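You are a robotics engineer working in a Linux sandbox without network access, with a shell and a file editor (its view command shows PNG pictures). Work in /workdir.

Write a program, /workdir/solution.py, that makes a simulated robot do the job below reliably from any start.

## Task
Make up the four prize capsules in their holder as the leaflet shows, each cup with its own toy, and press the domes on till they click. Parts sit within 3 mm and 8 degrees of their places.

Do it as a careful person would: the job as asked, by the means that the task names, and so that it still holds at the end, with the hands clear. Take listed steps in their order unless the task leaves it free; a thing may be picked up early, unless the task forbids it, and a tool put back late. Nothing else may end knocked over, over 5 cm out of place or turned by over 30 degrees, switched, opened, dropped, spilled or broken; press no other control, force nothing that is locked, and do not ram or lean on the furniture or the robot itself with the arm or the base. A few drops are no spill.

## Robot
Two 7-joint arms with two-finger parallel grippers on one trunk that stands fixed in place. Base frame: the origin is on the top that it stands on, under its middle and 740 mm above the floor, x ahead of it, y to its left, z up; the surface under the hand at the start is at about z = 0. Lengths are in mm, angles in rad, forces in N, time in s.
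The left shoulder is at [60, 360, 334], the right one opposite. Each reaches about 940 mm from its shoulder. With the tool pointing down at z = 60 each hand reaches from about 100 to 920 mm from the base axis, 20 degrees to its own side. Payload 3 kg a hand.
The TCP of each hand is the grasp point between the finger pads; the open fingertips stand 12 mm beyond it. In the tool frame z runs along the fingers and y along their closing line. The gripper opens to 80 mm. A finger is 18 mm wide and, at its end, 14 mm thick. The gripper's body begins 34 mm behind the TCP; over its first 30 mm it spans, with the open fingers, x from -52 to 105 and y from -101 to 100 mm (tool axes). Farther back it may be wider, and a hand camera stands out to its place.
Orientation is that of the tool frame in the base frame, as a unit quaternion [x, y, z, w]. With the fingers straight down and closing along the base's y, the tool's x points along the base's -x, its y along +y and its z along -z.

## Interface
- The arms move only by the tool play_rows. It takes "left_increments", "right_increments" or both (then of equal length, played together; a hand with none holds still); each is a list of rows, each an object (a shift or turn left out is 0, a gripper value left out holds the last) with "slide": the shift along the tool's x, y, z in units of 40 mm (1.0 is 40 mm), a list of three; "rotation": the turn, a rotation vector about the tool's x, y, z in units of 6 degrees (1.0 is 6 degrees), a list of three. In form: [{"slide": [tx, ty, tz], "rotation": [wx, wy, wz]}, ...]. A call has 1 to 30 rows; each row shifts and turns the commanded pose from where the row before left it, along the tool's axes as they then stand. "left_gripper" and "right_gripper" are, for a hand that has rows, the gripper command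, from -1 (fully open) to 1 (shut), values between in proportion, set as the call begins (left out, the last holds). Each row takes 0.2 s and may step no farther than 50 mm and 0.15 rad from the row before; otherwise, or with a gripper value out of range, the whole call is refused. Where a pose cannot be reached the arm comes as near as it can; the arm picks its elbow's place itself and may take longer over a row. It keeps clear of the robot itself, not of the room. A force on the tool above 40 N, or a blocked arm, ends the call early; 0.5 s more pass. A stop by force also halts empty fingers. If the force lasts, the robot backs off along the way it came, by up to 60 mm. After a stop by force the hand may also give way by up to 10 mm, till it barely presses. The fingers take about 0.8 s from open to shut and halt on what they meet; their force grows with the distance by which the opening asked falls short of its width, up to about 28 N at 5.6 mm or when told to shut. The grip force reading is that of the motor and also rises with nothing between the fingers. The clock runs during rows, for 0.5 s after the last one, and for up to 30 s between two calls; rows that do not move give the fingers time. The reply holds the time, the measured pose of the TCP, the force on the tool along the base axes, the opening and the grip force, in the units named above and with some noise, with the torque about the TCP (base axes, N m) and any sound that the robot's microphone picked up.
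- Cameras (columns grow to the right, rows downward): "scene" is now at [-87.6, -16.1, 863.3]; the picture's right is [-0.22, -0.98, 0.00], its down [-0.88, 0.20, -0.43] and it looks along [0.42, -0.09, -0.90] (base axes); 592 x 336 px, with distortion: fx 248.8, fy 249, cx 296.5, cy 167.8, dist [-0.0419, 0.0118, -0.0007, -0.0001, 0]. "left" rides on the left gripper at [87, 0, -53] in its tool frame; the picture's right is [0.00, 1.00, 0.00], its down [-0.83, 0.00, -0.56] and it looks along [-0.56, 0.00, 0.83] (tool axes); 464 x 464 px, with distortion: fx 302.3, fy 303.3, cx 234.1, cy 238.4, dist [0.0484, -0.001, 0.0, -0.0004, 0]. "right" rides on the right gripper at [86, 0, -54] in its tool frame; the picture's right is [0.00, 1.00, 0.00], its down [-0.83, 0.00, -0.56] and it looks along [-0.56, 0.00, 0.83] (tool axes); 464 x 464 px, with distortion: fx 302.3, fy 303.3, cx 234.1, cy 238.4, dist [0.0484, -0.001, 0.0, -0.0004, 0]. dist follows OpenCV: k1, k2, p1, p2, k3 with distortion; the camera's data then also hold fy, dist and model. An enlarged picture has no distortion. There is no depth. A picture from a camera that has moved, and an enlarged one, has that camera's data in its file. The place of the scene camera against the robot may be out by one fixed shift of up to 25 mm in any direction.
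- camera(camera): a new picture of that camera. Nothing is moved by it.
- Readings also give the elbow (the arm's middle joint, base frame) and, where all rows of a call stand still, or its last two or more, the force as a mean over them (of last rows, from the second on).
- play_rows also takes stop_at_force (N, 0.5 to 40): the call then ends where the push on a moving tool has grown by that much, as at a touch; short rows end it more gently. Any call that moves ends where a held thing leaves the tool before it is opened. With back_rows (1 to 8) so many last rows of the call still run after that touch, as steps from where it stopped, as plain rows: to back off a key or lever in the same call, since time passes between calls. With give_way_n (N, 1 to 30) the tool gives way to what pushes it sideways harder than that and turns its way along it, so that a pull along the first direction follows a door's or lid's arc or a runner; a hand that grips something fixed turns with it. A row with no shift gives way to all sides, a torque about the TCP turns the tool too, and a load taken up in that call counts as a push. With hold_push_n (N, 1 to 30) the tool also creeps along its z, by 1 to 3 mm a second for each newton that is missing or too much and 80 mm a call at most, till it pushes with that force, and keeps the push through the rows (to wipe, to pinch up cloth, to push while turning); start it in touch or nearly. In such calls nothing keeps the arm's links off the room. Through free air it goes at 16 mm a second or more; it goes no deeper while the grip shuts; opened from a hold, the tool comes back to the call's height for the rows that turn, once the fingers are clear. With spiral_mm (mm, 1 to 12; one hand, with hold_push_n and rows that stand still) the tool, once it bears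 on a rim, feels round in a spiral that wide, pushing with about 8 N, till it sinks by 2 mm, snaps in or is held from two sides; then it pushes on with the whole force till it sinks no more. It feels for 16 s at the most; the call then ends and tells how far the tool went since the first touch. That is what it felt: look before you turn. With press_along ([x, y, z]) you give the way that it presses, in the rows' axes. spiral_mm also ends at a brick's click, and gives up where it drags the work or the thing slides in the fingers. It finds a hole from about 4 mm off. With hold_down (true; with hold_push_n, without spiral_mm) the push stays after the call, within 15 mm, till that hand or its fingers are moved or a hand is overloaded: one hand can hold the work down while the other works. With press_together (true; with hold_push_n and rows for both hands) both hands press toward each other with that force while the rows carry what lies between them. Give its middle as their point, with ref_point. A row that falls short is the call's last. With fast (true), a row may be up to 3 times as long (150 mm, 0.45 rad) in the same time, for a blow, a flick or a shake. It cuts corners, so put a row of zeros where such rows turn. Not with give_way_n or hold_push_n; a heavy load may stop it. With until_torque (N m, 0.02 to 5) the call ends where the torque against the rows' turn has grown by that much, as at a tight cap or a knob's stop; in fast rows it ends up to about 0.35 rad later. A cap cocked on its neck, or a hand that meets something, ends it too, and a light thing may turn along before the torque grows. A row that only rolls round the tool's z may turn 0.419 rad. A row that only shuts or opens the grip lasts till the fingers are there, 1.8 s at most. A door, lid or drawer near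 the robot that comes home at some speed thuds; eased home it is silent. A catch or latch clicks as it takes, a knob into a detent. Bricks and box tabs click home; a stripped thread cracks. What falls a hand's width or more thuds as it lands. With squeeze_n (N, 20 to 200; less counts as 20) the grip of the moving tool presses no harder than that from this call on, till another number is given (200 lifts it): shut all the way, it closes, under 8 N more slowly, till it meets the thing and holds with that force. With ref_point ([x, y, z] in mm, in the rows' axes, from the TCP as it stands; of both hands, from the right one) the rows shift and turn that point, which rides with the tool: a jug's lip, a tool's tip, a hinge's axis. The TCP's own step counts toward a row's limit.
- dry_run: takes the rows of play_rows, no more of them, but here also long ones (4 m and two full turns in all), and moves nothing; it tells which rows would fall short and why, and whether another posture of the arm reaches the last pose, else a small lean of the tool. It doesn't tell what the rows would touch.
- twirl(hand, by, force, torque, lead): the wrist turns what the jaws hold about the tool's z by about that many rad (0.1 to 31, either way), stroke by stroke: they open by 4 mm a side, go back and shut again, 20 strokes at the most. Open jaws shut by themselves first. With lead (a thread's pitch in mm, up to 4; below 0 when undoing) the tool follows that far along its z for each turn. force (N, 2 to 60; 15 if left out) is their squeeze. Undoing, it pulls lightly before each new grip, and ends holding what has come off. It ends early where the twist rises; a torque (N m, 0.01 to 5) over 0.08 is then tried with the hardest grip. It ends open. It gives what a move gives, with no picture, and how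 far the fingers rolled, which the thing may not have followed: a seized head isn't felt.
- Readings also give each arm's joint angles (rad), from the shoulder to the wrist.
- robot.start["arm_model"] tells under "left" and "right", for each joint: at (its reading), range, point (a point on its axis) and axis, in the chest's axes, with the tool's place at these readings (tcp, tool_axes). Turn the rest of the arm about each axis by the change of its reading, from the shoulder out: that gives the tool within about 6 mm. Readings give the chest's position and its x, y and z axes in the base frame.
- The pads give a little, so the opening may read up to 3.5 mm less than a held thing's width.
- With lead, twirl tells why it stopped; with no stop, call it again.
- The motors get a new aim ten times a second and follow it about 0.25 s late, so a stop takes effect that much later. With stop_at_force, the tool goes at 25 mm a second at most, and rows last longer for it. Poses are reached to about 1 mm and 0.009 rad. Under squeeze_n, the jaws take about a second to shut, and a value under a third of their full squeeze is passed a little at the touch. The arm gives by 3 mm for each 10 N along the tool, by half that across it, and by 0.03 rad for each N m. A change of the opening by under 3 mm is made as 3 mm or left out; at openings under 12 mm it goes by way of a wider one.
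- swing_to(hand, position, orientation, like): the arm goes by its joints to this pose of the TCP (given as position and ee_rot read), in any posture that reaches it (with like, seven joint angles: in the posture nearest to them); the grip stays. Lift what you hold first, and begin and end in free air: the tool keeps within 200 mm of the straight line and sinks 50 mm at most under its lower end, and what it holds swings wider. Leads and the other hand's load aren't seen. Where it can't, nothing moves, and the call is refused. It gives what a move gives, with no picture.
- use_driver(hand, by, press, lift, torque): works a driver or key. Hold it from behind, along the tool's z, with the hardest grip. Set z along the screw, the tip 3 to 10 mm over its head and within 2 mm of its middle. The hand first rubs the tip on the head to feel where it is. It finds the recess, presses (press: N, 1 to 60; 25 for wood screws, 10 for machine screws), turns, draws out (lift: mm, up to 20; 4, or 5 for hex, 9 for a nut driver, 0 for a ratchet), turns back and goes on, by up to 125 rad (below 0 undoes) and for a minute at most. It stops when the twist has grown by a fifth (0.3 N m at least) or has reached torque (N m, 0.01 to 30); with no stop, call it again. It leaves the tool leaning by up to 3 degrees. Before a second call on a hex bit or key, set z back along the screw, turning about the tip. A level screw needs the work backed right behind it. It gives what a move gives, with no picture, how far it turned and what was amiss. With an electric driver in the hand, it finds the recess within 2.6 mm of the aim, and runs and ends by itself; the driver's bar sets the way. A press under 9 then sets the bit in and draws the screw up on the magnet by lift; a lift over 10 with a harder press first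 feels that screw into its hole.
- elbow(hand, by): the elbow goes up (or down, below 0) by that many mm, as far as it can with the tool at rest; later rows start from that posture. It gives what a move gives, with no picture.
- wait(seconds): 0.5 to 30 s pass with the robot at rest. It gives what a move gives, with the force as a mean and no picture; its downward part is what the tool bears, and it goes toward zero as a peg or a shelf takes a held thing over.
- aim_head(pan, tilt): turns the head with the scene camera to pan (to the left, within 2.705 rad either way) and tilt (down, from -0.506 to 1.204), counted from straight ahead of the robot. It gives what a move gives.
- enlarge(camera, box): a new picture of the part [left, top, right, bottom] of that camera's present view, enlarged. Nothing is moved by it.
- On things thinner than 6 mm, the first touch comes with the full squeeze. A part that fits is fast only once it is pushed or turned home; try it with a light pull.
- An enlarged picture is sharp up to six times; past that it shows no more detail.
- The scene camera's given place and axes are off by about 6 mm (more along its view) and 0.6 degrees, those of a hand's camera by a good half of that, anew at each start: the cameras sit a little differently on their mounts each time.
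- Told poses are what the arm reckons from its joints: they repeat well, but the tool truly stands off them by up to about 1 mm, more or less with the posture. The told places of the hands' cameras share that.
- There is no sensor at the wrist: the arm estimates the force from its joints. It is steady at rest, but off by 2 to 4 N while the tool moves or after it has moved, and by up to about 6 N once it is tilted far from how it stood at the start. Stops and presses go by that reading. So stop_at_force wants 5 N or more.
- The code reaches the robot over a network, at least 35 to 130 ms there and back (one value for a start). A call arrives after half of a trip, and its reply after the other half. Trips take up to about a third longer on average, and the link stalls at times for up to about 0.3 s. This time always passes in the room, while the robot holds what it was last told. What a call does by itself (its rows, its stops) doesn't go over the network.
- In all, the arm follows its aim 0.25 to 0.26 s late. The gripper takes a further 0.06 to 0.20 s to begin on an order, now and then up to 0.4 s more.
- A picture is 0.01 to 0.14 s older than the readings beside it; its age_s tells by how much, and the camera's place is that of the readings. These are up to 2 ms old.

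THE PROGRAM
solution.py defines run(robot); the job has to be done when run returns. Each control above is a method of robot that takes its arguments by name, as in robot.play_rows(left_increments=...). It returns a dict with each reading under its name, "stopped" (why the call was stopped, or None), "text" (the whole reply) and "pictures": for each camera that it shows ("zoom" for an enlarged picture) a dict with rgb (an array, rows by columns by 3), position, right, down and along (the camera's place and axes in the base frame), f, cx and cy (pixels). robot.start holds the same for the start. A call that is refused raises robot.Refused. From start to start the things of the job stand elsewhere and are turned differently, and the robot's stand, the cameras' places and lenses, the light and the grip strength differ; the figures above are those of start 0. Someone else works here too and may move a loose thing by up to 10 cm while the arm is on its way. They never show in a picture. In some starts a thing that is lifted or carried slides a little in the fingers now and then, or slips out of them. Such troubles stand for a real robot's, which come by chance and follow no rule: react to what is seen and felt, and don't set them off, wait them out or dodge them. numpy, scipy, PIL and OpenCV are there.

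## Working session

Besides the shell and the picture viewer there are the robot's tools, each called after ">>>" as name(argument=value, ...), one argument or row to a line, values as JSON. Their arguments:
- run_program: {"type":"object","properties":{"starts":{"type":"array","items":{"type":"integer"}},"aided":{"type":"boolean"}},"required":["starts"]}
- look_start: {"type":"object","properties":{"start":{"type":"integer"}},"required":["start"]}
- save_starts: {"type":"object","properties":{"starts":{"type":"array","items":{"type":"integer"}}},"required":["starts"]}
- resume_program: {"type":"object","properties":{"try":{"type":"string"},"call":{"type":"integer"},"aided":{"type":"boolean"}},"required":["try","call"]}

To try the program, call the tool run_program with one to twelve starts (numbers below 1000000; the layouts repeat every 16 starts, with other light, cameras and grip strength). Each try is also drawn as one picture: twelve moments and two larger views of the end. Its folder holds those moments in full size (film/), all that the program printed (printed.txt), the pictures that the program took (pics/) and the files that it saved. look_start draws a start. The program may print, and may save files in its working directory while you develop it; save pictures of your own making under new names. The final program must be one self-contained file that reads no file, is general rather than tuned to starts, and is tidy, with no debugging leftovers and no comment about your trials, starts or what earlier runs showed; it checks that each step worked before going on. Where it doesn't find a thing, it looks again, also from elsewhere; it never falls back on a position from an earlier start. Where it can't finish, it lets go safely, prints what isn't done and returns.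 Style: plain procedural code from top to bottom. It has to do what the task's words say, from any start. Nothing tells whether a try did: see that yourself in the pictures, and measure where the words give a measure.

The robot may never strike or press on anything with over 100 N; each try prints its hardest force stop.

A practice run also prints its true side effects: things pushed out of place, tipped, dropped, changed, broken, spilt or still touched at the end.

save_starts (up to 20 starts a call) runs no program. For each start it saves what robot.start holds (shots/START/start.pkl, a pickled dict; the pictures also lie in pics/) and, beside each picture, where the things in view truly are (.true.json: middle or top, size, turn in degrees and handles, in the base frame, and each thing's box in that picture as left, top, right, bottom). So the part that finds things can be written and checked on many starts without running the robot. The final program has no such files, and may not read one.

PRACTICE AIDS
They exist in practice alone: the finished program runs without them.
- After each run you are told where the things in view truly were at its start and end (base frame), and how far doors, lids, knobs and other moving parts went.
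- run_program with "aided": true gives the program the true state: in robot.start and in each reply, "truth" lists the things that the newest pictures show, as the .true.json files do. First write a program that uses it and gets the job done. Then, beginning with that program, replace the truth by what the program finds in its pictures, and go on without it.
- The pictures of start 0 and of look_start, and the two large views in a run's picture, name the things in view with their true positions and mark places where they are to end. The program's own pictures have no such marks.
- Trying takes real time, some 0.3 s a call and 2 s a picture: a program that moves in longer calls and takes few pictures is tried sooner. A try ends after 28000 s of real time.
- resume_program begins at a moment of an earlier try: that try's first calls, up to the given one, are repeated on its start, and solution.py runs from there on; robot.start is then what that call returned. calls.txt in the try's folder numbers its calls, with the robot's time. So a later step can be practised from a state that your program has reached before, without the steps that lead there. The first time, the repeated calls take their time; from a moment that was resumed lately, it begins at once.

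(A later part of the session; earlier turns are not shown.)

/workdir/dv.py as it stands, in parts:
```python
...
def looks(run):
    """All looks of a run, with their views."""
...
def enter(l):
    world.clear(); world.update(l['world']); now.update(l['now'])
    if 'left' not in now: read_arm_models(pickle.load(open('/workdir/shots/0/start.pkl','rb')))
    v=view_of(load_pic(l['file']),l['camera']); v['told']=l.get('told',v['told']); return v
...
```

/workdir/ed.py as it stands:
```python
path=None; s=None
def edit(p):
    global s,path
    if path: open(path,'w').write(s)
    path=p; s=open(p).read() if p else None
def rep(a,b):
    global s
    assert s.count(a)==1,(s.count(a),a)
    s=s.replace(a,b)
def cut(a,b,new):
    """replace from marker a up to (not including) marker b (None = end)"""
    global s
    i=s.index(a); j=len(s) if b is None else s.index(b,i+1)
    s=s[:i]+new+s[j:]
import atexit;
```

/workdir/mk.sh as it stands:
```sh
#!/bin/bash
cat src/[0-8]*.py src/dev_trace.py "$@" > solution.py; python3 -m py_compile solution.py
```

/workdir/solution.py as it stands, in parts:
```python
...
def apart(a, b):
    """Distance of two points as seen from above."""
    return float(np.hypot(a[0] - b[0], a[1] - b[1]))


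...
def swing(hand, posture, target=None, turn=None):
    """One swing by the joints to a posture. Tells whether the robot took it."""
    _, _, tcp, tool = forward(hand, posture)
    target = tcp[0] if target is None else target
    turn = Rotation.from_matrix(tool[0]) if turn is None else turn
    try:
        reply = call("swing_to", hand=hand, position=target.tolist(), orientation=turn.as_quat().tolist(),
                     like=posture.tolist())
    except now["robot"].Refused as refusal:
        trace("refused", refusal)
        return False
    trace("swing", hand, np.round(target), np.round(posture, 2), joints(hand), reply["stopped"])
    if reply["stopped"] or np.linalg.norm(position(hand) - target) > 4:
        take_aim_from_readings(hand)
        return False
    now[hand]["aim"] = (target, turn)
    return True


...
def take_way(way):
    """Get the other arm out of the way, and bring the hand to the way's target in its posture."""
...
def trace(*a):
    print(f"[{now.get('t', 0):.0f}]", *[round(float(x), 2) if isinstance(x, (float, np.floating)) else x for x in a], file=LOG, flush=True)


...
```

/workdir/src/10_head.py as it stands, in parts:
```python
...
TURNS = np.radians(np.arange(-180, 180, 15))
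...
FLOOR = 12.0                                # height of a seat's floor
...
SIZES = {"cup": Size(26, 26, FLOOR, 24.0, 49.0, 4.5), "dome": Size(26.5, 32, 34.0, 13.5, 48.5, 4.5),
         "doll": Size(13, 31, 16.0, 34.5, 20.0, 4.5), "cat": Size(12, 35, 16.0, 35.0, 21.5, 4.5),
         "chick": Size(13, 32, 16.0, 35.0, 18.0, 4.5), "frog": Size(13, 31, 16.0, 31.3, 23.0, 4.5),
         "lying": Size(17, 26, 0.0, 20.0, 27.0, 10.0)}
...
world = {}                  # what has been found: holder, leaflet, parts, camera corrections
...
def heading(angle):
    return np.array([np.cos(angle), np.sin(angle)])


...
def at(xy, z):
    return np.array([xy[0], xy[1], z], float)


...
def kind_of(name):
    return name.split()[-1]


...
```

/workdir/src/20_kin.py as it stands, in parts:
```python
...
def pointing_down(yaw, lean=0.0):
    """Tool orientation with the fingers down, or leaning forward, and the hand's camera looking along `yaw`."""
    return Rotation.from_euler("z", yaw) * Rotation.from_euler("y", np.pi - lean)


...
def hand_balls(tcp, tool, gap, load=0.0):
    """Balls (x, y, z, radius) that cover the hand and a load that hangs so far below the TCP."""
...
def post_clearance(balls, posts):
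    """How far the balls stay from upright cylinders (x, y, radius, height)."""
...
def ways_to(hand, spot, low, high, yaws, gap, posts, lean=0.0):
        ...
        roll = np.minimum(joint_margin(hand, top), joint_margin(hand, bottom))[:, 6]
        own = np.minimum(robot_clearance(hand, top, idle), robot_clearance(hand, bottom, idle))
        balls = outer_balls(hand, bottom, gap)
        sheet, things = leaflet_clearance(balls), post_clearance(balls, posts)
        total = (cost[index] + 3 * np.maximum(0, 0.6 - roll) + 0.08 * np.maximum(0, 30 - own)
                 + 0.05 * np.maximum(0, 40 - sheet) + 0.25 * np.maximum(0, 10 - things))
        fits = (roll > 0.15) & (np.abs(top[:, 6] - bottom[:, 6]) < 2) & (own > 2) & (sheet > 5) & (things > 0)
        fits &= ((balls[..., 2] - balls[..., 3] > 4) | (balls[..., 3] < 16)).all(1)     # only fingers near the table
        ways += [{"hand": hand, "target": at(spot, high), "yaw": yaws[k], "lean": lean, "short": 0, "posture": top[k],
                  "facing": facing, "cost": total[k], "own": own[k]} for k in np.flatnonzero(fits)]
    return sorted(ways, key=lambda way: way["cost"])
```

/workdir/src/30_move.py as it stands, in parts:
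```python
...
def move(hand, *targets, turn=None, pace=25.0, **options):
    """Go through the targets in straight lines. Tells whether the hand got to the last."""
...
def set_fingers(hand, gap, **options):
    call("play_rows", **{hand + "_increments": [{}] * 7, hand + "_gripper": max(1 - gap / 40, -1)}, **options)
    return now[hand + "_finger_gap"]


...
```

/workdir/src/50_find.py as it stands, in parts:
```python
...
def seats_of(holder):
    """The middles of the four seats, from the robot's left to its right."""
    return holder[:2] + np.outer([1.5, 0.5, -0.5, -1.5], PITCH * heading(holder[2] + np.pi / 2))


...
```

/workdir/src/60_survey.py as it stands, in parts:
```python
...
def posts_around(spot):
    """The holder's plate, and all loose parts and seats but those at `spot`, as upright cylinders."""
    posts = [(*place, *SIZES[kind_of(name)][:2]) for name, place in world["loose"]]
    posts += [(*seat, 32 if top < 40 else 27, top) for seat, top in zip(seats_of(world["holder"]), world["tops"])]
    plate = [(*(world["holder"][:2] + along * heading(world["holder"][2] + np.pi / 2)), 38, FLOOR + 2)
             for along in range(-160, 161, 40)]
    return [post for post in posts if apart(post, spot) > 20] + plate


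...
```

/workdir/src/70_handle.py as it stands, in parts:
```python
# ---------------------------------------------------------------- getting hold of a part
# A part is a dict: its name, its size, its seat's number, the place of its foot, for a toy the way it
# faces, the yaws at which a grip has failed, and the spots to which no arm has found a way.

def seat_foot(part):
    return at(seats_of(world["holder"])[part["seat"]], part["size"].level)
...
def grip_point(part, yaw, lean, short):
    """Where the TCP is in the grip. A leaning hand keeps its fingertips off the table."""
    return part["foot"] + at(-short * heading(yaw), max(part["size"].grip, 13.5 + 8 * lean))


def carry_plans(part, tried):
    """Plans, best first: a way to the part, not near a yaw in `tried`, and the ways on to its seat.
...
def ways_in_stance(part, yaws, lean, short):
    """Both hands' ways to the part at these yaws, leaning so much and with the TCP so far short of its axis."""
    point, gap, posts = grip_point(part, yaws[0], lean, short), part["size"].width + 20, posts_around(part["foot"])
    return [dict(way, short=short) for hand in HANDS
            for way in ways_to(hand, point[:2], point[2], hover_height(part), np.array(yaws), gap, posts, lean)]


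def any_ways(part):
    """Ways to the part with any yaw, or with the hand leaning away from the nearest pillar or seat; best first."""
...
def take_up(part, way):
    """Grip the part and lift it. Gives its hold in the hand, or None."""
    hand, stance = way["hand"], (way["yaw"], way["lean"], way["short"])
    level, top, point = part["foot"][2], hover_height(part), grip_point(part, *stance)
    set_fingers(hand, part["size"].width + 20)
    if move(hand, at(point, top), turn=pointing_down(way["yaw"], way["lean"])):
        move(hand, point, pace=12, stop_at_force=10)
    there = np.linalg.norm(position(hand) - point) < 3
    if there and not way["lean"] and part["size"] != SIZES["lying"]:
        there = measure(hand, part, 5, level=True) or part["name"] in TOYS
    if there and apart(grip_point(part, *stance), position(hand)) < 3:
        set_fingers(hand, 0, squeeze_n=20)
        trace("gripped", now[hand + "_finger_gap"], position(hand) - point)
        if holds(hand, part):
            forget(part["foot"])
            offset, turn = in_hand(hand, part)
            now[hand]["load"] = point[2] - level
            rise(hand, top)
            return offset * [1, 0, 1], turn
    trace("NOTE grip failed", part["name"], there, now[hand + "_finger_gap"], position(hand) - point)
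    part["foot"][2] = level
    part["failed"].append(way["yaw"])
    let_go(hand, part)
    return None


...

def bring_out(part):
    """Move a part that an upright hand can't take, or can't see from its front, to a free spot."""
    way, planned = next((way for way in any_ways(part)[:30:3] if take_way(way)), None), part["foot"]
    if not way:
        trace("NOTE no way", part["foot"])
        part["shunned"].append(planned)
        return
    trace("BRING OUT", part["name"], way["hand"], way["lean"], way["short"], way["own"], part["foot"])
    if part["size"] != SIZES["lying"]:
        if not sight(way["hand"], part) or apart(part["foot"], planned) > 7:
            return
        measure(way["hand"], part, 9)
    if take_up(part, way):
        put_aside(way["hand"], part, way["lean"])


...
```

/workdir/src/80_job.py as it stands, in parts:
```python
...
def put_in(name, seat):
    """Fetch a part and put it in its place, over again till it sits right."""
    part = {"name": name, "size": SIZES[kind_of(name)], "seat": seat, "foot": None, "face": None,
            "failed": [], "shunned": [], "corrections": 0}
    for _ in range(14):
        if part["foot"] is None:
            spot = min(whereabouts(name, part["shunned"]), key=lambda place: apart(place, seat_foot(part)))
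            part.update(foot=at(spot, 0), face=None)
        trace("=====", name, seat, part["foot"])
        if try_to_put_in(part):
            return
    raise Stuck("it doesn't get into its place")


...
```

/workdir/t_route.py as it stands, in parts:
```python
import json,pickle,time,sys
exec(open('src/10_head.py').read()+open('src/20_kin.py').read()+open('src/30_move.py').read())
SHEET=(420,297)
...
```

```bash
cd /workdir && cat > t_x.py <<'E'
from dv import *
L=looks('runs/051_start42')
l=[l for l in L if l['now']['t']>194][0]
enter(l)
print(world['holder'],world['tops'],world['loose'])
part={"name":"purple cup","size":SIZES["cup"],"seat":3,"foot":np.array([278.5,-105,0]),"face":None,"failed":[],"shunned":[],"corrections":0}
if not any(n=='purple cup' for n,_ in world['loose']): world['loose'].append(('purple cup',part['foot'][:2]))
print(len(carry_plans(part,[])),len(any_ways(part)))
posts=posts_around(part['foot'])
for yaw in TURNS[::2]:
    tool=pointing_down(yaw).as_matrix()[None]
    balls=hand_balls(np.array([[278.5,-105,24.]]),tool,69)
    c=[post_clearance(balls,[p])[0] for p in posts]
    k=np.argmin(c); print(round(np.degrees(yaw)),round(c[k],1),np.round(posts[k]))
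E
python3 t_x.py; ls runs/051_start42 runs/051_start42/film
```

```text
[340.34 -29.81  -0.  ] [38.0, 38.0, 21.3, 21.3] [('doll', array([472. , -58.5])), ('cat', array([464.5,  64.5])), ('chick', array([ 419.5, -129. ])), ('frog', array([146.5,  37.5])), ('dome', array([ 274. , -166.5])), ('dome', array([ 173.5, -211.5])), ('dome', array([ 266.5, -300. ])), ('dome', array([ 428.5, -426. ]))]
0 0
-180 -8.0 [ 274. -166.   26.   32.]
-150 -1.7 [ 340. -150.   38.   14.]
-120 -5.2 [ 340. -150.   32.   21.]
-90 -2.0 [ 340. -110.   38.   14.]
-60 -8.0 [340. -70.  32.  21.]
-30 -6.8 [ 274. -166.   26.   32.]
0 -8.0 [ 274. -166.   26.   32.]
30 -1.7 [ 340. -150.   38.   14.]
60 -5.2 [ 340. -150.   32.   21.]
90 -2.0 [ 340. -110.   38.   14.]
120 -8.0 [340. -70.  32.  21.]
150 -6.8 [ 274. -166.   26.   32.]
runs/051_start42:
calls.txt
film
film.png
looks.pkl
pics
printed.txt
solution.py
trace.txt

runs/051_start42/film:
00_0s.png
01_33s.png
02_75s.png
03_113s.png
04_166s.png
05_239s.png
06_342s.png
07_471s.png
08_652s.png
09_764s.png
10_898s.png
11_1042s.png
```

```bash
cd /workdir && for f in runs/0[34]*_start*/trace.txt; do grep -H "LOST" $f | cut -c1-210; done; echo; grep -H DROP runs/05[01]*/trace.txt | cut -c6-120; python3 - <<'E'
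import json
for t in json.load(open('/workdir/shots/1/pics/000_scene.true.json'))['things']:
    if 'holder' in t['name'] or 'pink' in t['name']: print(t)
E
```

```text
runs/035_start3/trace.txt:[303] LOST cat [ 234.52 -264.09   45.5 ] 101.5 (None, 0.0) | err [ 34.52 -23.09  47.5 ] tilt 92 yaw err -74.5
runs/035_start3/trace.txt:[310] LOST cat [ 234.52 -264.09    0.  ] 101.5 0 | err [ 34.52 -23.09   2.  ] tilt 92 yaw err -74.5
runs/038_start3/trace.txt:[301] LOST cat [ 264.87 -234.16   48.9 ] 116.0 ('stopped (left hand): the held thing left the tool; the commanded pose is now the measured one', 4.1) | err [61.87 -1.16 53.9 ] tilt 92 
runs/038_start3/trace.txt:[308] LOST cat [ 264.87 -234.16    0.  ] 116.0 0 | err [61.87 -1.16  5.  ] tilt 92 yaw err -53.0
runs/040_start10/trace.txt:[413] LOST frog [149.26  38.47  45.4 ] 135.3 (None, 0.6) | err [ 9.26 -2.53 45.4 ] tilt 0 yaw err -1.7
runs/040_start10/trace.txt:[420] LOST frog [149.26  38.47   0.  ] 135.3 0 | err [ 9.26 -2.53  0.  ] tilt 0 yaw err -1.7
runs/040_start15/trace.txt:[178] LOST purple cup [296.92 140.93  48.18] None ('stopped (right hand): the held thing left the tool; the commanded pose is now the measured one', 37.1) | err [ 24.92 -42.07  48.18]
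runs/040_start15/trace.txt:[185] LOST purple cup [296.92 140.93   0.  ] None 0 | err [ 24.92 -42.07   0.  ] tilt 0
runs/048_start26/trace.txt:[102] LOST blue cup [319.91 425.09   0.1 ] None ('stopped (left hand): the held thing left the tool; the commanded pose is now the measured one', 30.6, array([356.6, 379.5,  67.6])) |
runs/049_start26/trace.txt:[168] LOST purple cup [188.8  219.38   1.  ] None ('stopped (right hand): the held thing left the tool; the commanded pose is now the measured one', 28.6, array([267.8, 142.3,  71.5])
runs/049_start41/trace.txt:[497] LOST dome [ 310.24 -425.13   -0.57] None ('stopped (right hand): the held thing left the tool; the commanded pose is now the measured one', 32.7, array([ 427.3, -350.8,   74.2])
runs/049_start45/trace.txt:[84] LOST pink cup [80.53 92.63  0.31] None ('stopped (right hand): the held thing left the tool; the commanded pose is now the measured one', 33.3, array([239.7, 150.2,  87.5])) | er
runs/049_start45/trace.txt:[360] LOST frog [233.41 263.81   0.  ] -11.9 ('stopped (right hand): the held thing left the tool; the commanded pose is now the measured one', 6.3, array([259.1, 234. ,  80.7])) | er
runs/049_start45/trace.txt:[465] LOST frog [277.34 403.1    0.  ] -84.7 (None, 23.3, array([335.2, 345.6, 153. ])) | err [ -63.66   58.1  -119.  ] tilt 21 yaw err -81.7

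050_start23/trace.txt:[91] DROP pink cup 0 [ 1. 46. 58.] -> [-13.  70.  16.] 11
050_start23/trace.txt:[256] DROP purple cup 3 [-31.  84.  60.] -> [-51.  74.  23.] 35
050_start23/trace.txt:[349] DROP cat 1 [ 0. -0. 67.] -> [ 2.  1. 34.] 0
051_start18/trace.txt:[78] DROP pink cup 0 [32. 72. 58.] -> [36. 71. 13.] 0
051_start18/trace.txt:[185] DROP blue cup 1 [23. 59. 60.] -> [28. 50. 37.] 45
051_start18/trace.txt:[258] DROP orange cup 2 [-37.  92.  61.] -> [-121.  137.   13.] 0
051_start18/trace.txt:[326] DROP purple cup 3 [-11.  86.  60.] -> None None
051_start18/trace.txt:[453] DROP cat 1 [71. 64. 76.] -> None None
051_start18/trace.txt:[696] DROP dome 0 [ 24. -14.  40.] -> None None
051_start22/trace.txt:[100] DROP pink cup 0 [13. 66. 58.] -> [10. 73. 16.] 11
051_start22/trace.txt:[319] DROP chick 2 [20. 63. 80.] -> [115. -17.  16.] 0
051_start22/trace.txt:[683] DROP dome 2 [ 24. -95.  56.] -> [ 179. -154.   16.] 0
051_start27/trace.txt:[83] DROP pink cup 0 [38. 41. 58.] -> [134. 125.  13.] 180
051_start27/trace.txt:[205] DROP blue cup 1 [26. 10. 58.] -> [ 0. -0. 25.] 0
051_start27/trace.txt:[267] DROP orange cup 2 [-14.   5.  58.] -> [-0. -0. 25.] 0
051_start28/trace.txt:[118] DROP blue cup 1 [-1. 60. 59.] -> [ 6. 25. 34.] 0
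051_start28/trace.txt:[254] DROP orange cup 2 [-0. -0. 60.] -> [ 1.  0. 25.] 0
051_start28/trace.txt:[472] DROP chick 2 [-4.  2. 76.] -> [-3.  3. 32.] 0
051_start28/trace.txt:[554] DROP dome 0 [ 23. -26.  36.] -> [ 0. -1. 50.] 1
051_start28/trace.txt:[870] DROP dome 3 [-67.  22.  56.] -> [-140.  -24.   16.] 0
051_start29/trace.txt:[118] DROP blue cup 1 [11. -5. 60.] -> [ 0. -0. 25.] 0
051_start29/trace.txt:[149] DROP orange cup 2 [ 8. 21. 60.] -> [-7. -2. 38.] 80
051_start29/trace.txt:[350] DROP doll 0 [ -4. -66.  67.] -> [  6. -80.  28.] 105
051_start29/trace.txt:[565] DROP frog 3 [-25.  76.  77.] -> [ 3. 76. 27.] 180
051_start42/trace.txt:[140] DROP orange cup 2 [ 3. 14. 59.] -> [-0. -0. 25.] 0
051_start42/trace.txt:[178] DROP purple cup 3 [-24.  57.  60.] -> [-63.  46.  13.] 0
051_start42/trace.txt:[330] DROP doll 0 [ 37. -43.  66.] -> [ 172. -109.   12.] 105
051_start42/trace.txt:[571] DROP chick 2 [ 25. -18.  80.] -> [152. -97.  12.] 107
051_start42/trace.txt:[865] DROP dome 1 [-47. -61.  40.] -> [-96. -34.  16.] 168
051_start42/trace.txt:[976] DROP dome 2 [  5. -89.  55.] -> [-27. -43.  34.] 166
{'name': 'pink capsule cup', 'centre': [233.0, 306.0, 13.0], 'size': [52.0, 52.0, 26.0], 'yaw': 98.0, 'tilt': 0, 'foot_top_z': [0.0, 26.0], 'box': [162, 215, 181, 232]}
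```

```bash
cd /workdir && cat > p.py <<'E'
from ed import *
edit('src/20_kin.py')
rep('''        ways += [{"hand": hand, "target": at(spot, high), "yaw": yaws[k], "lean": lean, "short": 0, "posture": top[k],
                  "facing": facing, "cost": total[k], "own": own[k]} for k in np.flatnonzero(fits)]
''','''        ways += [{"hand": hand, "target": at(spot, high), "yaw": yaws[k], "lean": lean, "short": 0, "gap": gap,
                  "posture": top[k], "facing": facing, "cost": total[k], "own": own[k]} for k in np.flatnonzero(fits)]
''')
edit('src/70_handle.py')
rep('''    point, gap, posts = grip_point(part, yaws[0], lean, short), part["size"].width + 20, posts_around(part["foot"])
''','''    point, posts = grip_point(part, yaws[0], lean, short), posts_around(part["foot"])
    gap = min(part["size"].width + 20, 2 * part["size"].radius + 7) if part["size"].radius > 20 else part["size"].width + 20
''')
rep('''    set_fingers(hand, part["size"].width + 20)
    if move(hand, at(point, top)''','''    set_fingers(hand, way["gap"])
    if move(hand, at(point, top)''')
edit(None)
E
python3 p.py; cat > t_x.py <<'E'
from dv import *
L=looks('runs/051_start42')
l=[l for l in L if l['now']['t']>194][0]
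enter(l)
rng=np.random.default_rng(0)
H=world['holder']
def po(fine):
    posts = [(*place, *SIZES[kind_of(name)][:2]) for name, place in world["loose"]]
    posts += [(*seat, 32 if top < 40 else 27, top) for seat, top in zip(seats_of(world["holder"]), world["tops"])]
    if fine: return posts+[(*(H[:2] + along * heading(H[2] + np.pi / 2)), 36, FLOOR) for along in range(-140, 141, 20)]
    return posts+[(*(H[:2] + along * heading(H[2] + np.pi / 2)), 38, FLOOR+2) for along in range(-160, 161, 40)]
for kind in ('cup','dome'):
  for tops in ([21.3]*4,[38]*4,[51]*4,[66]*4):
    if kind=='cup' and tops[0]>40: continue
    res=np.zeros(4)
    world['tops']=tops
    for k in range(200):
        p=np.array([H[0]-35-26-rng.uniform(0,15),H[1]+rng.uniform(-150,150)])
        while True:
            q=p+rng.uniform(53,68)*heading(rng.uniform(0,6.3))
            if q[0]<H[0]-61: break
        world['loose']=[('dome',q)]
        tool=np.array([pointing_down(y).as_matrix() for y in TURNS])
        for i,(gap,fine) in enumerate(((69,0),(69,1),(59,0),(59,1))):
            balls=hand_balls(np.tile(at(p,SIZES[kind].grip),(len(TURNS),1)),tool,gap)
            res[i]+=post_clearance(balls,po(fine)).max()>0
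    print(kind,tops[0],res/200)
E
python3 t_x.py; python3 - <<'E'
import json
for t in json.load(open('/workdir/shots/1/pics/000_scene.true.json'))['things']: print(t['name'],t['centre'],t['size'])
E
```

```text
cup 21.3 [0.9  0.97 0.95 0.99]
cup 38 [0.88 0.89 0.9  0.94]
dome 21.3 [0.79 0.82 0.85 0.88]
dome 38 [0.74 0.75 0.78 0.79]
dome 51 [0.71 0.72 0.71 0.74]
dome 66 [0.22 0.24 0.23 0.26]
pink capsule cup [233.0, 306.0, 13.0] [52.0, 52.0, 26.0]
toy doll [262.0, -239.0, 16.0] [26.0, 26.0, 31.0]
blue capsule cup [210.0, 135.0, 13.0] [52.0, 52.0, 26.0]
toy cat [176.0, -242.0, 18.0] [24.0, 24.0, 35.0]
orange capsule cup [445.0, -29.0, 13.0] [52.0, 52.0, 26.0]
toy chick [367.0, -490.0, 16.0] [26.0, 26.0, 32.0]
purple capsule cup [210.0, -93.0, 13.0] [52.0, 52.0, 26.0]
toy frog [405.0, -182.0, 15.0] [26.0, 26.0, 29.0]
clear capsule dome [428.0, -462.0, 16.0] [53.0, 53.0, 32.0]
clear capsule dome [284.0, -431.0, 16.0] [53.0, 53.0, 32.0]
clear capsule dome [395.0, -591.0, 16.0] [53.0, 53.0, 32.0]
capsule leaflet [619.0, -154.0, 133.0] [420.0, 193.0, 265.0]
gift box leaflet [901.0, 230.0, 133.0] [420.0, 193.0, 265.0]
```

```bash
cd /workdir && cp src_bak49/20_kin.py src/20_kin.py && cat > p.py <<'E'
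from ed import *
edit('src/70_handle.py')
rep('''    point, posts = grip_point(part, yaws[0], lean, short), posts_around(part["foot"])
    gap = min(part["size"].width + 20, 2 * part["size"].radius + 7) if part["size"].radius > 20 else part["size"].width + 20
''','''    point, gap, posts = grip_point(part, yaws[0], lean, short), part["size"].width + 20, posts_around(part["foot"])
''')
rep('''    set_fingers(hand, way["gap"])
''','''    set_fingers(hand, part["size"].width + 20)
''')
rep('''# A part is a dict: its name, its size, its seat's number, the place of its foot, for a toy the way it
# faces, the yaws at which a grip has failed, and the spots to which no arm has found a way.

''','''
def new_part(name, foot=None, seat=None):
    """What is known of a part. `face` is the way a toy faces, `failed` lists the yaws at which a grip
    has failed, and `shunned` the spots to which no arm has found a way."""
    return {"name": name, "size": SIZES[kind_of(name)], "seat": seat, "foot": foot, "face": None,
            "failed": [], "shunned": [], "corrections": 0}


''')
cut('def bring_out(part):','''    trace("BRING OUT"''','''def bring_out(wanted):
    """Move a part that an upright hand can't take or see from its front, or else its neighbour, to a free spot."""
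    parts = [wanted] + [new_part(name, at(place, 0)) for name, place in world["loose"]
                        if 22 < apart(place, wanted["foot"]) < 90]
    part, way = next(((part, way) for part in parts for way in any_ways(part)[:30:3] if take_way(way)), (None, None))
    if not way:
        trace("NOTE no way", wanted["foot"])
        wanted["shunned"].append(wanted["foot"])
        return
    planned = part["foot"]
''')
edit('src/80_job.py')
rep('''    part = {"name": name, "size": SIZES[kind_of(name)], "seat": seat, "foot": None, "face": None,
            "failed": [], "shunned": [], "corrections": 0}
''','''    part = new_part(name, seat=seat)
''')
edit('src/60_survey.py')
rep('''38, FLOOR + 2)
             for along in range(-160, 161, 40)]''','''36.5, FLOOR + 0.5)
             for along in range(-160, 161, 20)]''')
edit(None)
E
python3 p.py; cat > fin.py <<'E'
"""src -> tidy solution.py (no tracing)"""
import glob,re,ast
s=''.join(open(f).read() for f in sorted(glob.glob('src/[0-8]*.py')))
s=''.join(l for l in s.splitlines(True) if not re.match(r'\s*trace(_part|_seat)?\(',l) and not l.rstrip().endswith('# dev'))
s=s.replace(' as refusal:',':')
ast.parse(s); assert 'trace' not in s
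open('solution.py','w').write(s)
print(len(s.splitlines()),'lines; long:',[i+1 for i,l in enumerate(s.splitlines()) if len(l)>120])
E
python3 fin.py; python3 -m pyflakes solution.py 2>&1 | head; ./mk.sh
```

```text
1540 lines; long: [562, 690, 757, 785, 806, 807, 837, 862, 1520]
python3.13: No module named pyflakes
```

>>> run_program(
  starts=[48,49,50,51,52,53,54,55,56,57,58,59],
  aided=true,
)

```text
start 48: the program ran to its end; ended at 595 s after 421 calls; force stops 0; side effects: none; picture: runs/052_start48/film.png
truly, at the start (base frame, mm): pink capsule cup middle [82.0, 184.0, 13.0], turned 34.0 degrees; toy doll middle [198.0, -45.0, 16.0], turned 23.0 degrees; blue capsule cup middle [312.0, 185.0, 13.0], turned 163.0 degrees; toy cat middle [306.0, 258.0, 18.0], turned 10.0 degrees; orange capsule cup middle [229.0, 289.0, 13.0], turned -108.0 degrees; toy chick middle [118.0, -204.0, 16.0], turned 118.0 degrees; purple capsule cup middle [391.0, 300.0, 13.0], turned -136.0 degrees; toy frog middle [197.0, 8.0, 15.0], turned 126.0 degrees; clear capsule dome middle [216.0, -342.0, 16.0], turned 37.0 degrees; clear capsule dome middle [400.0, -273.0, 16.0], turned 149.0 degrees; clear capsule dome middle [82.0, -117.0, 16.0], turned 34.0 degrees; capsule leaflet middle [575.0, 34.0, 133.0], turned -83.0 degrees
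truly, at the end (base frame, mm): pink capsule cup middle [290.0, 39.0, 25.0], turned -11.0 degrees; toy doll middle [290.0, 39.0, 32.0], turned -91.0 degrees; blue capsule cup middle [290.0, -41.0, 25.0], turned 179.0 degrees; toy cat middle [290.0, -40.0, 34.0], turned -90.0 degrees; orange capsule cup middle [290.0, -121.0, 25.0], turned 161.0 degrees; toy chick middle [291.0, -120.0, 32.0], turned -91.0 degrees; purple capsule cup middle [290.0, -200.0, 25.0], turned -151.0 degrees; toy frog middle [290.0, -200.0, 31.0], turned -91.0 degrees; clear capsule dome middle [290.0, -121.0, 50.0], turned 135.0 degrees; clear capsule dome middle [290.0, -41.0, 50.0], turned 120.0 degrees; clear capsule dome middle [290.0, 39.0, 50.0], turned 170.0 degrees; clear capsule dome middle [290.0, -200.0, 50.0], turned -164.0 degrees

start 49: the program ran to its end; ended at 547 s after 390 calls; force stops 0; side effects: none; picture: runs/052_start49/film.png
truly, at the start (base frame, mm): pink capsule cup middle [233.0, 306.0, 13.0], turned 98.0 degrees; toy doll middle [262.0, -239.0, 16.0], turned 16.0 degrees; blue capsule cup middle [210.0, 135.0, 13.0], turned -11.0 degrees; toy cat middle [176.0, -242.0, 18.0], turned 148.0 degrees; orange capsule cup middle [445.0, -29.0, 13.0], turned -89.0 degrees; toy chick middle [367.0, -490.0, 16.0], turned -82.0 degrees; purple capsule cup middle [210.0, -93.0, 13.0], turned 52.0 degrees; toy frog middle [405.0, -182.0, 15.0], turned -104.0 degrees; clear capsule dome middle [428.0, -462.0, 16.0], turned -180.0 degrees; clear capsule dome middle [284.0, -431.0, 16.0], turned 121.0 degrees; clear capsule dome middle [395.0, -591.0, 16.0], turned -163.0 degrees; capsule leaflet middle [619.0, -154.0, 133.0], turned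 -89.0 degrees; gift box leaflet middle [901.0, 230.0, 133.0], turned 90.0 degrees
truly, at the end (base frame, mm): pink capsule cup middle [339.0, -10.0, 25.0], turned -11.0 degrees; toy doll middle [340.0, -10.0, 32.0], turned -90.0 degrees; blue capsule cup middle [340.0, -89.0, 25.0], turned -26.0 degrees; toy cat middle [342.0, -89.0, 34.0], turned -89.0 degrees; orange capsule cup middle [340.0, -169.0, 25.0], turned -104.0 degrees; toy chick middle [340.0, -170.0, 32.0], turned -90.0 degrees; purple capsule cup middle [340.0, -250.0, 25.0], turned 82.0 degrees; toy frog middle [340.0, -249.0, 31.0], turned -90.0 degrees; clear capsule dome middle [339.0, -10.0, 50.0], turned 36.0 degrees; clear capsule dome middle [340.0, -169.0, 50.0], turned -90.0 degrees; clear capsule dome middle [340.0, -89.0, 50.0], turned -13.0 degrees; clear capsule dome middle [340.0, -250.0, 50.0], turned -133.0 degrees

start 50: the program ran to its end; ended at 510 s after 380 calls; force stops 0; side effects: none; picture: runs/052_start50/film.png
truly, at the start (base frame, mm): pink capsule cup middle [413.0, 207.0, 13.0], turned 65.0 degrees; toy doll middle [412.0, -326.0, 16.0], turned -104.0 degrees; blue capsule cup middle [484.0, 337.0, 13.0], turned -51.0 degrees; toy cat middle [473.0, 81.0, 18.0], turned 173.0 degrees; orange capsule cup middle [241.0, 124.0, 13.0], turned -25.0 degrees; toy chick middle [222.0, -39.0, 16.0], turned 14.0 degrees; purple capsule cup middle [283.0, 261.0, 13.0], turned -164.0 degrees; toy frog middle [481.0, 134.0, 15.0], turned 174.0 degrees; clear capsule dome middle [262.0, -409.0, 16.0], turned 126.0 degrees; clear capsule dome middle [175.0, -198.0, 16.0], turned 146.0 degrees; clear capsule dome middle [448.0, -25.0, 16.0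], turned -136.0 degrees; clear capsule dome middle [407.0, -538.0, 16.0], turned 43.0 degrees; capsule leaflet middle [632.0, -27.0, 133.0], turned -88.0 degrees; gift box leaflet middle [901.0, 280.0, 133.0], turned 90.0 degrees
truly, at the end (base frame, mm): pink capsule cup middle [340.0, 40.0, 25.0], turned 99.0 degrees; toy doll middle [340.0, 40.0, 32.0], turned -90.0 degrees; blue capsule cup middle [340.0, -40.0, 25.0], turned -61.0 degrees; toy cat middle [339.0, -40.0, 34.0], turned -90.0 degrees; orange capsule cup middle [340.0, -120.0, 25.0], turned -40.0 degrees; toy chick middle [340.0, -120.0, 32.0], turned -90.0 degrees; purple capsule cup middle [340.0, -199.0, 25.0], turned 140.0 degrees; toy frog middle [340.0, -199.0, 31.0], turned -91.0 degrees; clear capsule dome middle [340.0, -120.0, 50.0], turned -10.0 degrees; clear capsule dome middle [340.0, -40.0, 50.0], turned -169.0 degrees; clear capsule dome middle [340.0, 40.0, 50.0], turned -151.0 degrees; clear capsule dome middle [340.0, -199.0, 50.0], turned 77.0 degrees

start 51: the program ran to its end; ended at 638 s after 439 calls; force stops 0; side effects: none; picture: runs/052_start51/film.png
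truly, at the start (base frame, mm): pink capsule cup middle [180.0, -80.0, 13.0], turned -157.0 degrees; toy doll middle [229.0, 125.0, 16.0], turned 54.0 degrees; blue capsule cup middle [310.0, 155.0, 13.0], turned -140.0 degrees; toy cat middle [235.0, -264.0, 18.0], turned -169.0 degrees; orange capsule cup middle [314.0, 339.0, 13.0], turned 96.0 degrees; toy chick middle [282.0, -512.0, 16.0], turned 133.0 degrees; purple capsule cup middle [444.0, -117.0, 13.0], turned 71.0 degrees; toy frog middle [93.0, 215.0, 15.0], turned -27.0 degrees; clear capsule dome middle [447.0, -353.0, 16.0], turned 132.0 degrees; clear capsule dome middle [273.0, -200.0, 16.0], turned -87.0 degrees; clear capsule dome middle [447.0, -255.0, 16.0], turned -158.0 degrees; capsule leaflet middle [632.0, -41.0, 133.0], turned -95.0 degrees
truly, at the end (base frame, mm): pink capsule cup middle [340.0, -10.0, 25.0], turned -128.0 degrees; toy doll middle [339.0, -11.0, 32.0], turned -90.0 degrees; blue capsule cup middle [340.0, -90.0, 25.0], turned -125.0 degrees; toy cat middle [340.0, -91.0, 34.0], turned -93.0 degrees; orange capsule cup middle [340.0, -170.0, 25.0], turned 141.0 degrees; toy chick middle [340.0, -170.0, 32.0], turned -91.0 degrees; purple capsule cup middle [340.0, -249.0, 25.0], turned 56.0 degrees; toy frog middle [340.0, -249.0, 31.0], turned -90.0 degrees; clear capsule dome middle [340.0, -90.0, 50.0], turned -168.0 degrees; clear capsule dome middle [340.0, -249.0, 50.0], turned -84.0 degrees; clear capsule dome middle [340.0, -10.0, 50.0], turned -159.0 degrees; clear capsule dome middle [340.0, -170.0, 50.0], turned 87.0 degrees

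start 52: the program ran to its end; ended at 622 s after 444 calls; force stops 0; side effects: none; picture: runs/052_start52/film.png
truly, at the start (base frame, mm): pink capsule cup middle [472.0, 117.0, 13.0], turned -42.0 degrees; toy doll middle [256.0, -126.0, 16.0], turned -85.0 degrees; blue capsule cup middle [175.0, 4.0, 13.0], turned -136.0 degrees; toy cat middle [269.0, -25.0, 18.0], turned -21.0 degrees; orange capsule cup middle [429.0, -102.0, 13.0], turned 145.0 degrees; purple capsule cup middle [175.0, 261.0, 13.0], turned -96.0 degrees; toy frog middle [239.0, -208.0, 15.0], turned -13.0 degrees; clear capsule dome middle [277.0, -377.0, 16.0], turned -28.0 degrees; clear capsule dome middle [438.0, -273.0, 16.0], turned 34.0 degrees; clear capsule dome middle [173.0, -101.0, 16.0], turned -152.0 degrees; clear capsule dome middle [377.0, -432.0, 16.0], turned -120.0 degrees; capsule leaflet middle [624.0, -155.0, 133.0], turned -96.0 degrees; gift box leaflet middle [901.0, 230.0, 133.0], turned 90.0 degrees
truly, at the end (base frame, mm): pink capsule cup middle [339.0, -10.0, 25.0], turned -117.0 degrees; toy doll middle [339.0, -9.0, 32.0], turned -89.0 degrees; blue capsule cup middle [341.0, -91.0, 25.0], turned -136.0 degrees; toy cat middle [340.0, -90.0, 34.0], turned -91.0 degrees; orange capsule cup middle [341.0, -170.0, 25.0], turned 146.0 degrees; toy chick middle [341.0, -171.0, 32.0], turned -90.0 degrees; purple capsule cup middle [341.0, -249.0, 25.0], turned 165.0 degrees; toy frog middle [340.0, -250.0, 31.0], turned -92.0 degrees; clear capsule dome middle [341.0, -170.0, 50.0], turned -13.0 degrees; clear capsule dome middle [341.0, -91.0, 50.0], turned -41.0 degrees; clear capsule dome middle [339.0, -10.0, 50.0],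 turned -136.0 degrees; clear capsule dome middle [341.0, -249.0, 50.0], turned -91.0 degrees

start 53: the program ran to its end; ended at 611 s after 406 calls; force stops 0; side effects: none; picture: runs/052_start53/film.png
truly, at the start (base frame, mm): pink capsule cup middle [217.0, 192.0, 13.0], turned -25.0 degrees; toy doll middle [441.0, -195.0, 16.0], turned 13.0 degrees; blue capsule cup middle [428.0, 73.0, 13.0], turned -120.0 degrees; toy cat middle [130.0, -204.0, 18.0], turned -153.0 degrees; orange capsule cup middle [318.0, 124.0, 13.0], turned -47.0 degrees; toy chick middle [194.0, -335.0, 16.0], turned 66.0 degrees; purple capsule cup middle [248.0, -148.0, 13.0], turned -75.0 degrees; toy frog middle [439.0, -42.0, 15.0], turned -47.0 degrees; clear capsule dome middle [433.0, -486.0, 16.0], turned 76.0 degrees; clear capsule dome middle [244.0, -264.0, 16.0], turned -140.0 degrees; clear capsule dome middle [442.0, -336.0, 16.0], turned -108.0 degrees; capsule leaflet middle [621.0, -170.0, 133.0], turned -98.0 degrees
truly, at the end (base frame, mm): pink capsule cup middle [340.0, -110.0, 25.0], turned -85.0 degrees; toy doll middle [340.0, -110.0, 32.0], turned -91.0 degrees; blue capsule cup middle [340.0, -190.0, 25.0], turned -120.0 degrees; toy cat middle [340.0, -190.0, 34.0], turned -88.0 degrees; orange capsule cup middle [340.0, -270.0, 25.0], turned -17.0 degrees; toy chick middle [341.0, -270.0, 32.0], turned -92.0 degrees; purple capsule cup middle [339.0, -350.0, 25.0], turned -90.0 degrees; toy frog middle [340.0, -351.0, 31.0], turned -89.0 degrees; clear capsule dome middle [339.0, -350.0, 50.0], turned 140.0 degrees; clear capsule dome middle [340.0, -270.0, 50.0], turned 78.0 degrees; clear capsule dome middle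 [340.0, -110.0, 50.0], turned -156.0 degrees; clear capsule dome middle [340.0, -190.0, 50.0], turned -49.0 degrees

start 54: the program ran to its end; ended at 538 s after 385 calls; force stops 0; side effects: none; picture: runs/052_start54/film.png
truly, at the start (base frame, mm): pink capsule cup middle [377.0, 467.0, 13.0], turned 85.0 degrees; toy doll middle [435.0, 416.0, 16.0], turned 0.0 degrees; blue capsule cup middle [432.0, 145.0, 13.0], turned -102.0 degrees; toy cat middle [226.0, 79.0, 18.0], turned -76.0 degrees; orange capsule cup middle [150.0, 227.0, 13.0], turned 35.0 degrees; toy chick middle [410.0, 349.0, 16.0], turned 172.0 degrees; purple capsule cup middle [246.0, 299.0, 13.0], turned 111.0 degrees; toy frog middle [250.0, -82.0, 15.0], turned 38.0 degrees; clear capsule dome middle [246.0, 192.0, 16.0], turned -79.0 degrees; clear capsule dome middle [157.0, -221.0, 16.0], turned 148.0 degrees; clear capsule dome middle [434.0, -230.0, 16.0], turned -76.0 degrees; clear capsule dome middle [115.0, -72.0, 16.0], turned 58.0 degrees; capsule leaflet middle [638.0, 183.0, 133.0], turned -85.0 degrees
truly, at the end (base frame, mm): pink capsule cup middle [340.0, 290.0, 25.0], turned 25.0 degrees; toy doll middle [339.0, 290.0, 32.0], turned -89.0 degrees; blue capsule cup middle [339.0, 211.0, 25.0], turned -87.0 degrees; toy cat middle [338.0, 211.0, 34.0], turned -90.0 degrees; orange capsule cup middle [339.0, 130.0, 25.0], turned -70.0 degrees; toy chick middle [339.0, 130.0, 32.0], turned -91.0 degrees; purple capsule cup middle [340.0, 50.0, 25.0], turned 25.0 degrees; toy frog middle [340.0, 50.0, 31.0], turned -90.0 degrees; clear capsule dome middle [340.0, 290.0, 50.0], turned -64.0 degrees; clear capsule dome middle [340.0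, 50.0, 50.0], turned -151.0 degrees; clear capsule dome middle [339.0, 130.0, 50.0], turned 12.0 degrees; clear capsule dome middle [339.0, 211.0, 50.0], turned -167.0 degrees; dish cloth middle [551.0, -699.0, 41.0], its own corners [[393.0, -854.0, 41.0], [695.0, -857.0, 42.0], [704.0, -553.0, 41.0], [401.0, -551.0, 41.0]], 100% lying open

start 55: the program ran to its end; ended at 1046 s after 909 calls; force stops 0; side effects: none; picture: runs/052_start55/film.png
truly, at the start (base frame, mm): pink capsule cup middle [283.0, 445.0, 13.0], turned -3.0 degrees; toy doll middle [212.0, 161.0, 16.0], turned 22.0 degrees; blue capsule cup middle [449.0, 266.0, 13.0], turned -116.0 degrees; toy cat middle [245.0, -6.0, 18.0], turned -66.0 degrees; orange capsule cup middle [453.0, 88.0, 13.0], turned 87.0 degrees; toy chick middle [245.0, 66.0, 16.0], turned 149.0 degrees; purple capsule cup middle [194.0, 247.0, 13.0], turned 5.0 degrees; toy frog middle [90.0, -152.0, 15.0], turned 35.0 degrees; clear capsule dome middle [340.0, -482.0, 16.0], turned 24.0 degrees; clear capsule dome middle [284.0, -253.0, 16.0], turned -170.0 degrees; clear capsule dome middle [465.0, -270.0, 16.0], turned -32.0 degrees; clear capsule dome middle [259.0, -104.0, 16.0], turned 56.0 degrees; capsule leaflet middle [635.0, -38.0, 133.0], turned -85.0 degrees
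truly, at the end (base frame, mm): pink capsule cup middle [340.0, 91.0, 25.0], turned -5.0 degrees; toy doll middle [341.0, 91.0, 32.0], turned -93.0 degrees; blue capsule cup middle [341.0, 10.0, 25.0], turned -150.0 degrees; toy cat middle [340.0, 10.0, 34.0], turned -90.0 degrees; orange capsule cup middle [340.0, -69.0, 25.0], turned 61.0 degrees; toy chick middle [341.0, -70.0, 32.0], turned -91.0 degrees; purple capsule cup middle [340.0, -150.0, 25.0], turned -70.0 degrees; toy frog middle [340.0, -150.0, 31.0], turned -92.0 degrees; clear capsule dome middle [371.0, -222.0, 18.0], turned 70.0 degrees; clear capsule dome middle [341.0, 10.0, 50.0], turned 145.0 degrees; clear capsule dome middle [340.0, -69.0, 50.0], turned -47.0 degrees; clear capsule dome middle [340.0, 91.0, 50.0], turned 104.0 degrees
Not done: capsule 4 from the left lacks its dome. The dome: it doesn't get into its place.

start 56: the program ran to its end; ended at 579 s after 393 calls; force stops 0; side effects: none; picture: runs/052_start56/film.png
truly, at the start (base frame, mm): pink capsule cup middle [146.0, 130.0, 13.0], turned 128.0 degrees; toy doll middle [427.0, -299.0, 16.0], turned -81.0 degrees; blue capsule cup middle [529.0, 77.0, 13.0], turned -110.0 degrees; toy cat middle [292.0, 79.0, 18.0], turned -73.0 degrees; orange capsule cup middle [144.0, 32.0, 13.0], turned 153.0 degrees; toy chick middle [240.0, -253.0, 16.0], turned 96.0 degrees; purple capsule cup middle [393.0, -8.0, 13.0], turned 168.0 degrees; clear capsule dome middle [416.0, -388.0, 16.0], turned 153.0 degrees; clear capsule dome middle [467.0, -677.0, 16.0], turned -97.0 degrees; capsule leaflet middle [609.0, -202.0, 133.0], turned -78.0 degrees; gift box leaflet middle [901.0, 130.0, 133.0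], turned 90.0 degrees
truly, at the end (base frame, mm): pink capsule cup middle [340.0, -110.0, 25.0], turned 9.0 degrees; toy doll middle [340.0, -111.0, 32.0], turned -90.0 degrees; blue capsule cup middle [341.0, -190.0, 25.0], turned -95.0 degrees; toy cat middle [340.0, -190.0, 34.0], turned -90.0 degrees; orange capsule cup middle [341.0, -269.0, 25.0], turned 138.0 degrees; toy chick middle [340.0, -269.0, 32.0], turned -91.0 degrees; purple capsule cup middle [341.0, -350.0, 25.0], turned 123.0 degrees; toy frog middle [340.0, -350.0, 31.0], turned -90.0 degrees; clear capsule dome middle [340.0, -110.0, 50.0], turned 169.0 degrees; clear capsule dome middle [341.0, -269.0, 50.0], turned -98.0 degrees; clear capsule dome middle [341.0, -350.0, 50.0], turned -98.0 degrees; clear capsule dome middle [341.0, -190.0, 50.0], turned -35.0 degrees

start 57: the program ran to its end; ended at 567 s after 412 calls; force stops 0; side effects: none; picture: runs/052_start57/film.png
truly, at the start (base frame, mm): pink capsule cup middle [436.0, 61.0, 13.0], turned 119.0 degrees; toy doll middle [87.0, 92.0, 16.0], turned 72.0 degrees; blue capsule cup middle [304.0, 311.0, 13.0], turned -158.0 degrees; toy cat middle [140.0, 227.0, 18.0], turned 57.0 degrees; orange capsule cup middle [211.0, 64.0, 13.0], turned -5.0 degrees; toy chick middle [273.0, -109.0, 16.0], turned -46.0 degrees; purple capsule cup middle [219.0, 150.0, 13.0], turned -95.0 degrees; toy frog middle [185.0, -166.0, 15.0], turned 89.0 degrees; clear capsule dome middle [430.0, -20.0, 16.0], turned -80.0 degrees; clear capsule dome middle [311.0, -425.0, 16.0], turned 156.0 degrees; clear capsule dome middle [434.0, -104.0, 16.0], turned 5.0 degrees; clear capsule dome middle [323.0, -295.0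, 16.0], turned 140.0 degrees; capsule leaflet middle [600.0, -58.0, 133.0], turned -90.0 degrees
truly, at the end (base frame, mm): pink capsule cup middle [340.0, 90.0, 25.0], turned 117.0 degrees; toy doll middle [338.0, 84.0, 28.0], turned -150.0 degrees; blue capsule cup middle [340.0, 9.0, 25.0], turned -120.0 degrees; toy cat middle [340.0, 10.0, 34.0], turned -90.0 degrees; orange capsule cup middle [340.0, -70.0, 25.0], turned -6.0 degrees; toy chick middle [341.0, -70.0, 32.0], turned -92.0 degrees; purple capsule cup middle [340.0, -150.0, 25.0], turned -95.0 degrees; toy frog middle [340.0, -150.0, 31.0], turned -90.0 degrees; clear capsule dome middle [340.0, 90.0, 50.0], turned -65.0 degrees; clear capsule dome middle [340.0, -150.0, 50.0], turned -68.0 degrees; clear capsule dome middle [340.0, 9.0, 50.0], turned 6.0 degrees; clear capsule dome middle [340.0, -70.0, 50.0], turned -174.0 degrees

start 58: the program ran to its end; ended at 514 s after 370 calls; force stops 0; side effects: none; picture: runs/052_start58/film.png
truly, at the start (base frame, mm): pink capsule cup middle [257.0, 98.0, 13.0], turned -170.0 degrees; toy doll middle [469.0, -59.0, 16.0], turned -37.0 degrees; blue capsule cup middle [320.0, 425.0, 13.0], turned -54.0 degrees; toy cat middle [456.0, 64.0, 18.0], turned -99.0 degrees; orange capsule cup middle [436.0, 255.0, 13.0], turned 116.0 degrees; toy chick middle [422.0, -129.0, 16.0], turned -62.0 degrees; purple capsule cup middle [189.0, 218.0, 13.0], turned 127.0 degrees; toy frog middle [148.0, 38.0, 15.0], turned -135.0 degrees; clear capsule dome middle [425.0, -420.0, 16.0], turned 149.0 degrees; clear capsule dome middle [173.0, -211.0, 16.0], turned 71.0 degrees; clear capsule dome middle [267.0, -167.0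, 16.0], turned -180.0 degrees; clear capsule dome middle [269.0, -301.0, 16.0], turned 69.0 degrees; capsule leaflet middle [623.0, -8.0, 133.0], turned -88.0 degrees
truly, at the end (base frame, mm): pink capsule cup middle [339.0, 90.0, 25.0], turned -170.0 degrees; toy doll middle [341.0, 89.0, 32.0], turned -90.0 degrees; blue capsule cup middle [340.0, 10.0, 25.0], turned 84.0 degrees; toy cat middle [339.0, 10.0, 34.0], turned -90.0 degrees; orange capsule cup middle [340.0, -70.0, 25.0], turned 102.0 degrees; toy chick middle [340.0, -70.0, 32.0], turned -91.0 degrees; purple capsule cup middle [341.0, -150.0, 25.0], turned 66.0 degrees; toy frog middle [341.0, -150.0, 31.0], turned -90.0 degrees; clear capsule dome middle [341.0, -150.0, 50.0], turned -166.0 degrees; clear capsule dome middle [340.0, 10.0, 50.0], turned 131.0 degrees; clear capsule dome middle [339.0, 90.0, 50.0], turned -135.0 degrees; clear capsule dome middle [340.0, -70.0, 50.0], turned 70.0 degrees

start 59: the program ran to its end; ended at 576 s after 392 calls; force stops 0; side effects: none; picture: runs/052_start59/film.png
truly, at the start (base frame, mm): pink capsule cup middle [423.0, 281.0, 13.0], turned -76.0 degrees; toy doll middle [333.0, -154.0, 16.0], turned 162.0 degrees; blue capsule cup middle [433.0, 142.0, 13.0], turned -175.0 degrees; toy cat middle [473.0, 37.0, 18.0], turned -103.0 degrees; orange capsule cup middle [44.0, 148.0, 13.0], turned 172.0 degrees; toy chick middle [204.0, 173.0, 16.0], turned -58.0 degrees; purple capsule cup middle [511.0, 379.0, 13.0], turned 102.0 degrees; toy frog middle [450.0, -31.0, 15.0], turned -83.0 degrees; clear capsule dome middle [209.0, 58.0, 16.0], turned -41.0 degrees; clear capsule dome middle [255.0, -274.0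, 16.0], turned 118.0 degrees; clear capsule dome middle [404.0, -189.0, 16.0], turned 42.0 degrees; clear capsule dome middle [117.0, -177.0, 16.0], turned 58.0 degrees; capsule leaflet middle [621.0, -46.0, 133.0], turned -95.0 degrees
truly, at the end (base frame, mm): pink capsule cup middle [340.0, 191.0, 25.0], turned -45.0 degrees; toy doll middle [339.0, 191.0, 32.0], turned -90.0 degrees; blue capsule cup middle [340.0, 110.0, 25.0], turned -160.0 degrees; toy cat middle [342.0, 111.0, 34.0], turned -89.0 degrees; orange capsule cup middle [340.0, 30.0, 25.0], turned 127.0 degrees; toy chick middle [339.0, 30.0, 32.0], turned -91.0 degrees; purple capsule cup middle [340.0, -50.0, 25.0], turned 87.0 degrees; toy frog middle [340.0, -50.0, 31.0], turned -90.0 degrees; clear capsule dome middle [340.0, 191.0, 50.0], turned -25.0 degrees; clear capsule dome middle [340.0, -50.0, 50.0], turned -167.0 degrees; clear capsule dome middle [340.0, 110.0, 50.0], turned 103.0 degrees; clear capsule dome middle [340.0, 30.0, 50.0], turned 119.0 degrees; dish cloth middle [551.0, -799.0, 41.0], its own corners [[392.0, -954.0, 41.0], [695.0, -957.0, 42.0], [703.0, -653.0, 41.0], [401.0, -651.0, 41.0]], 100% lying open
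```

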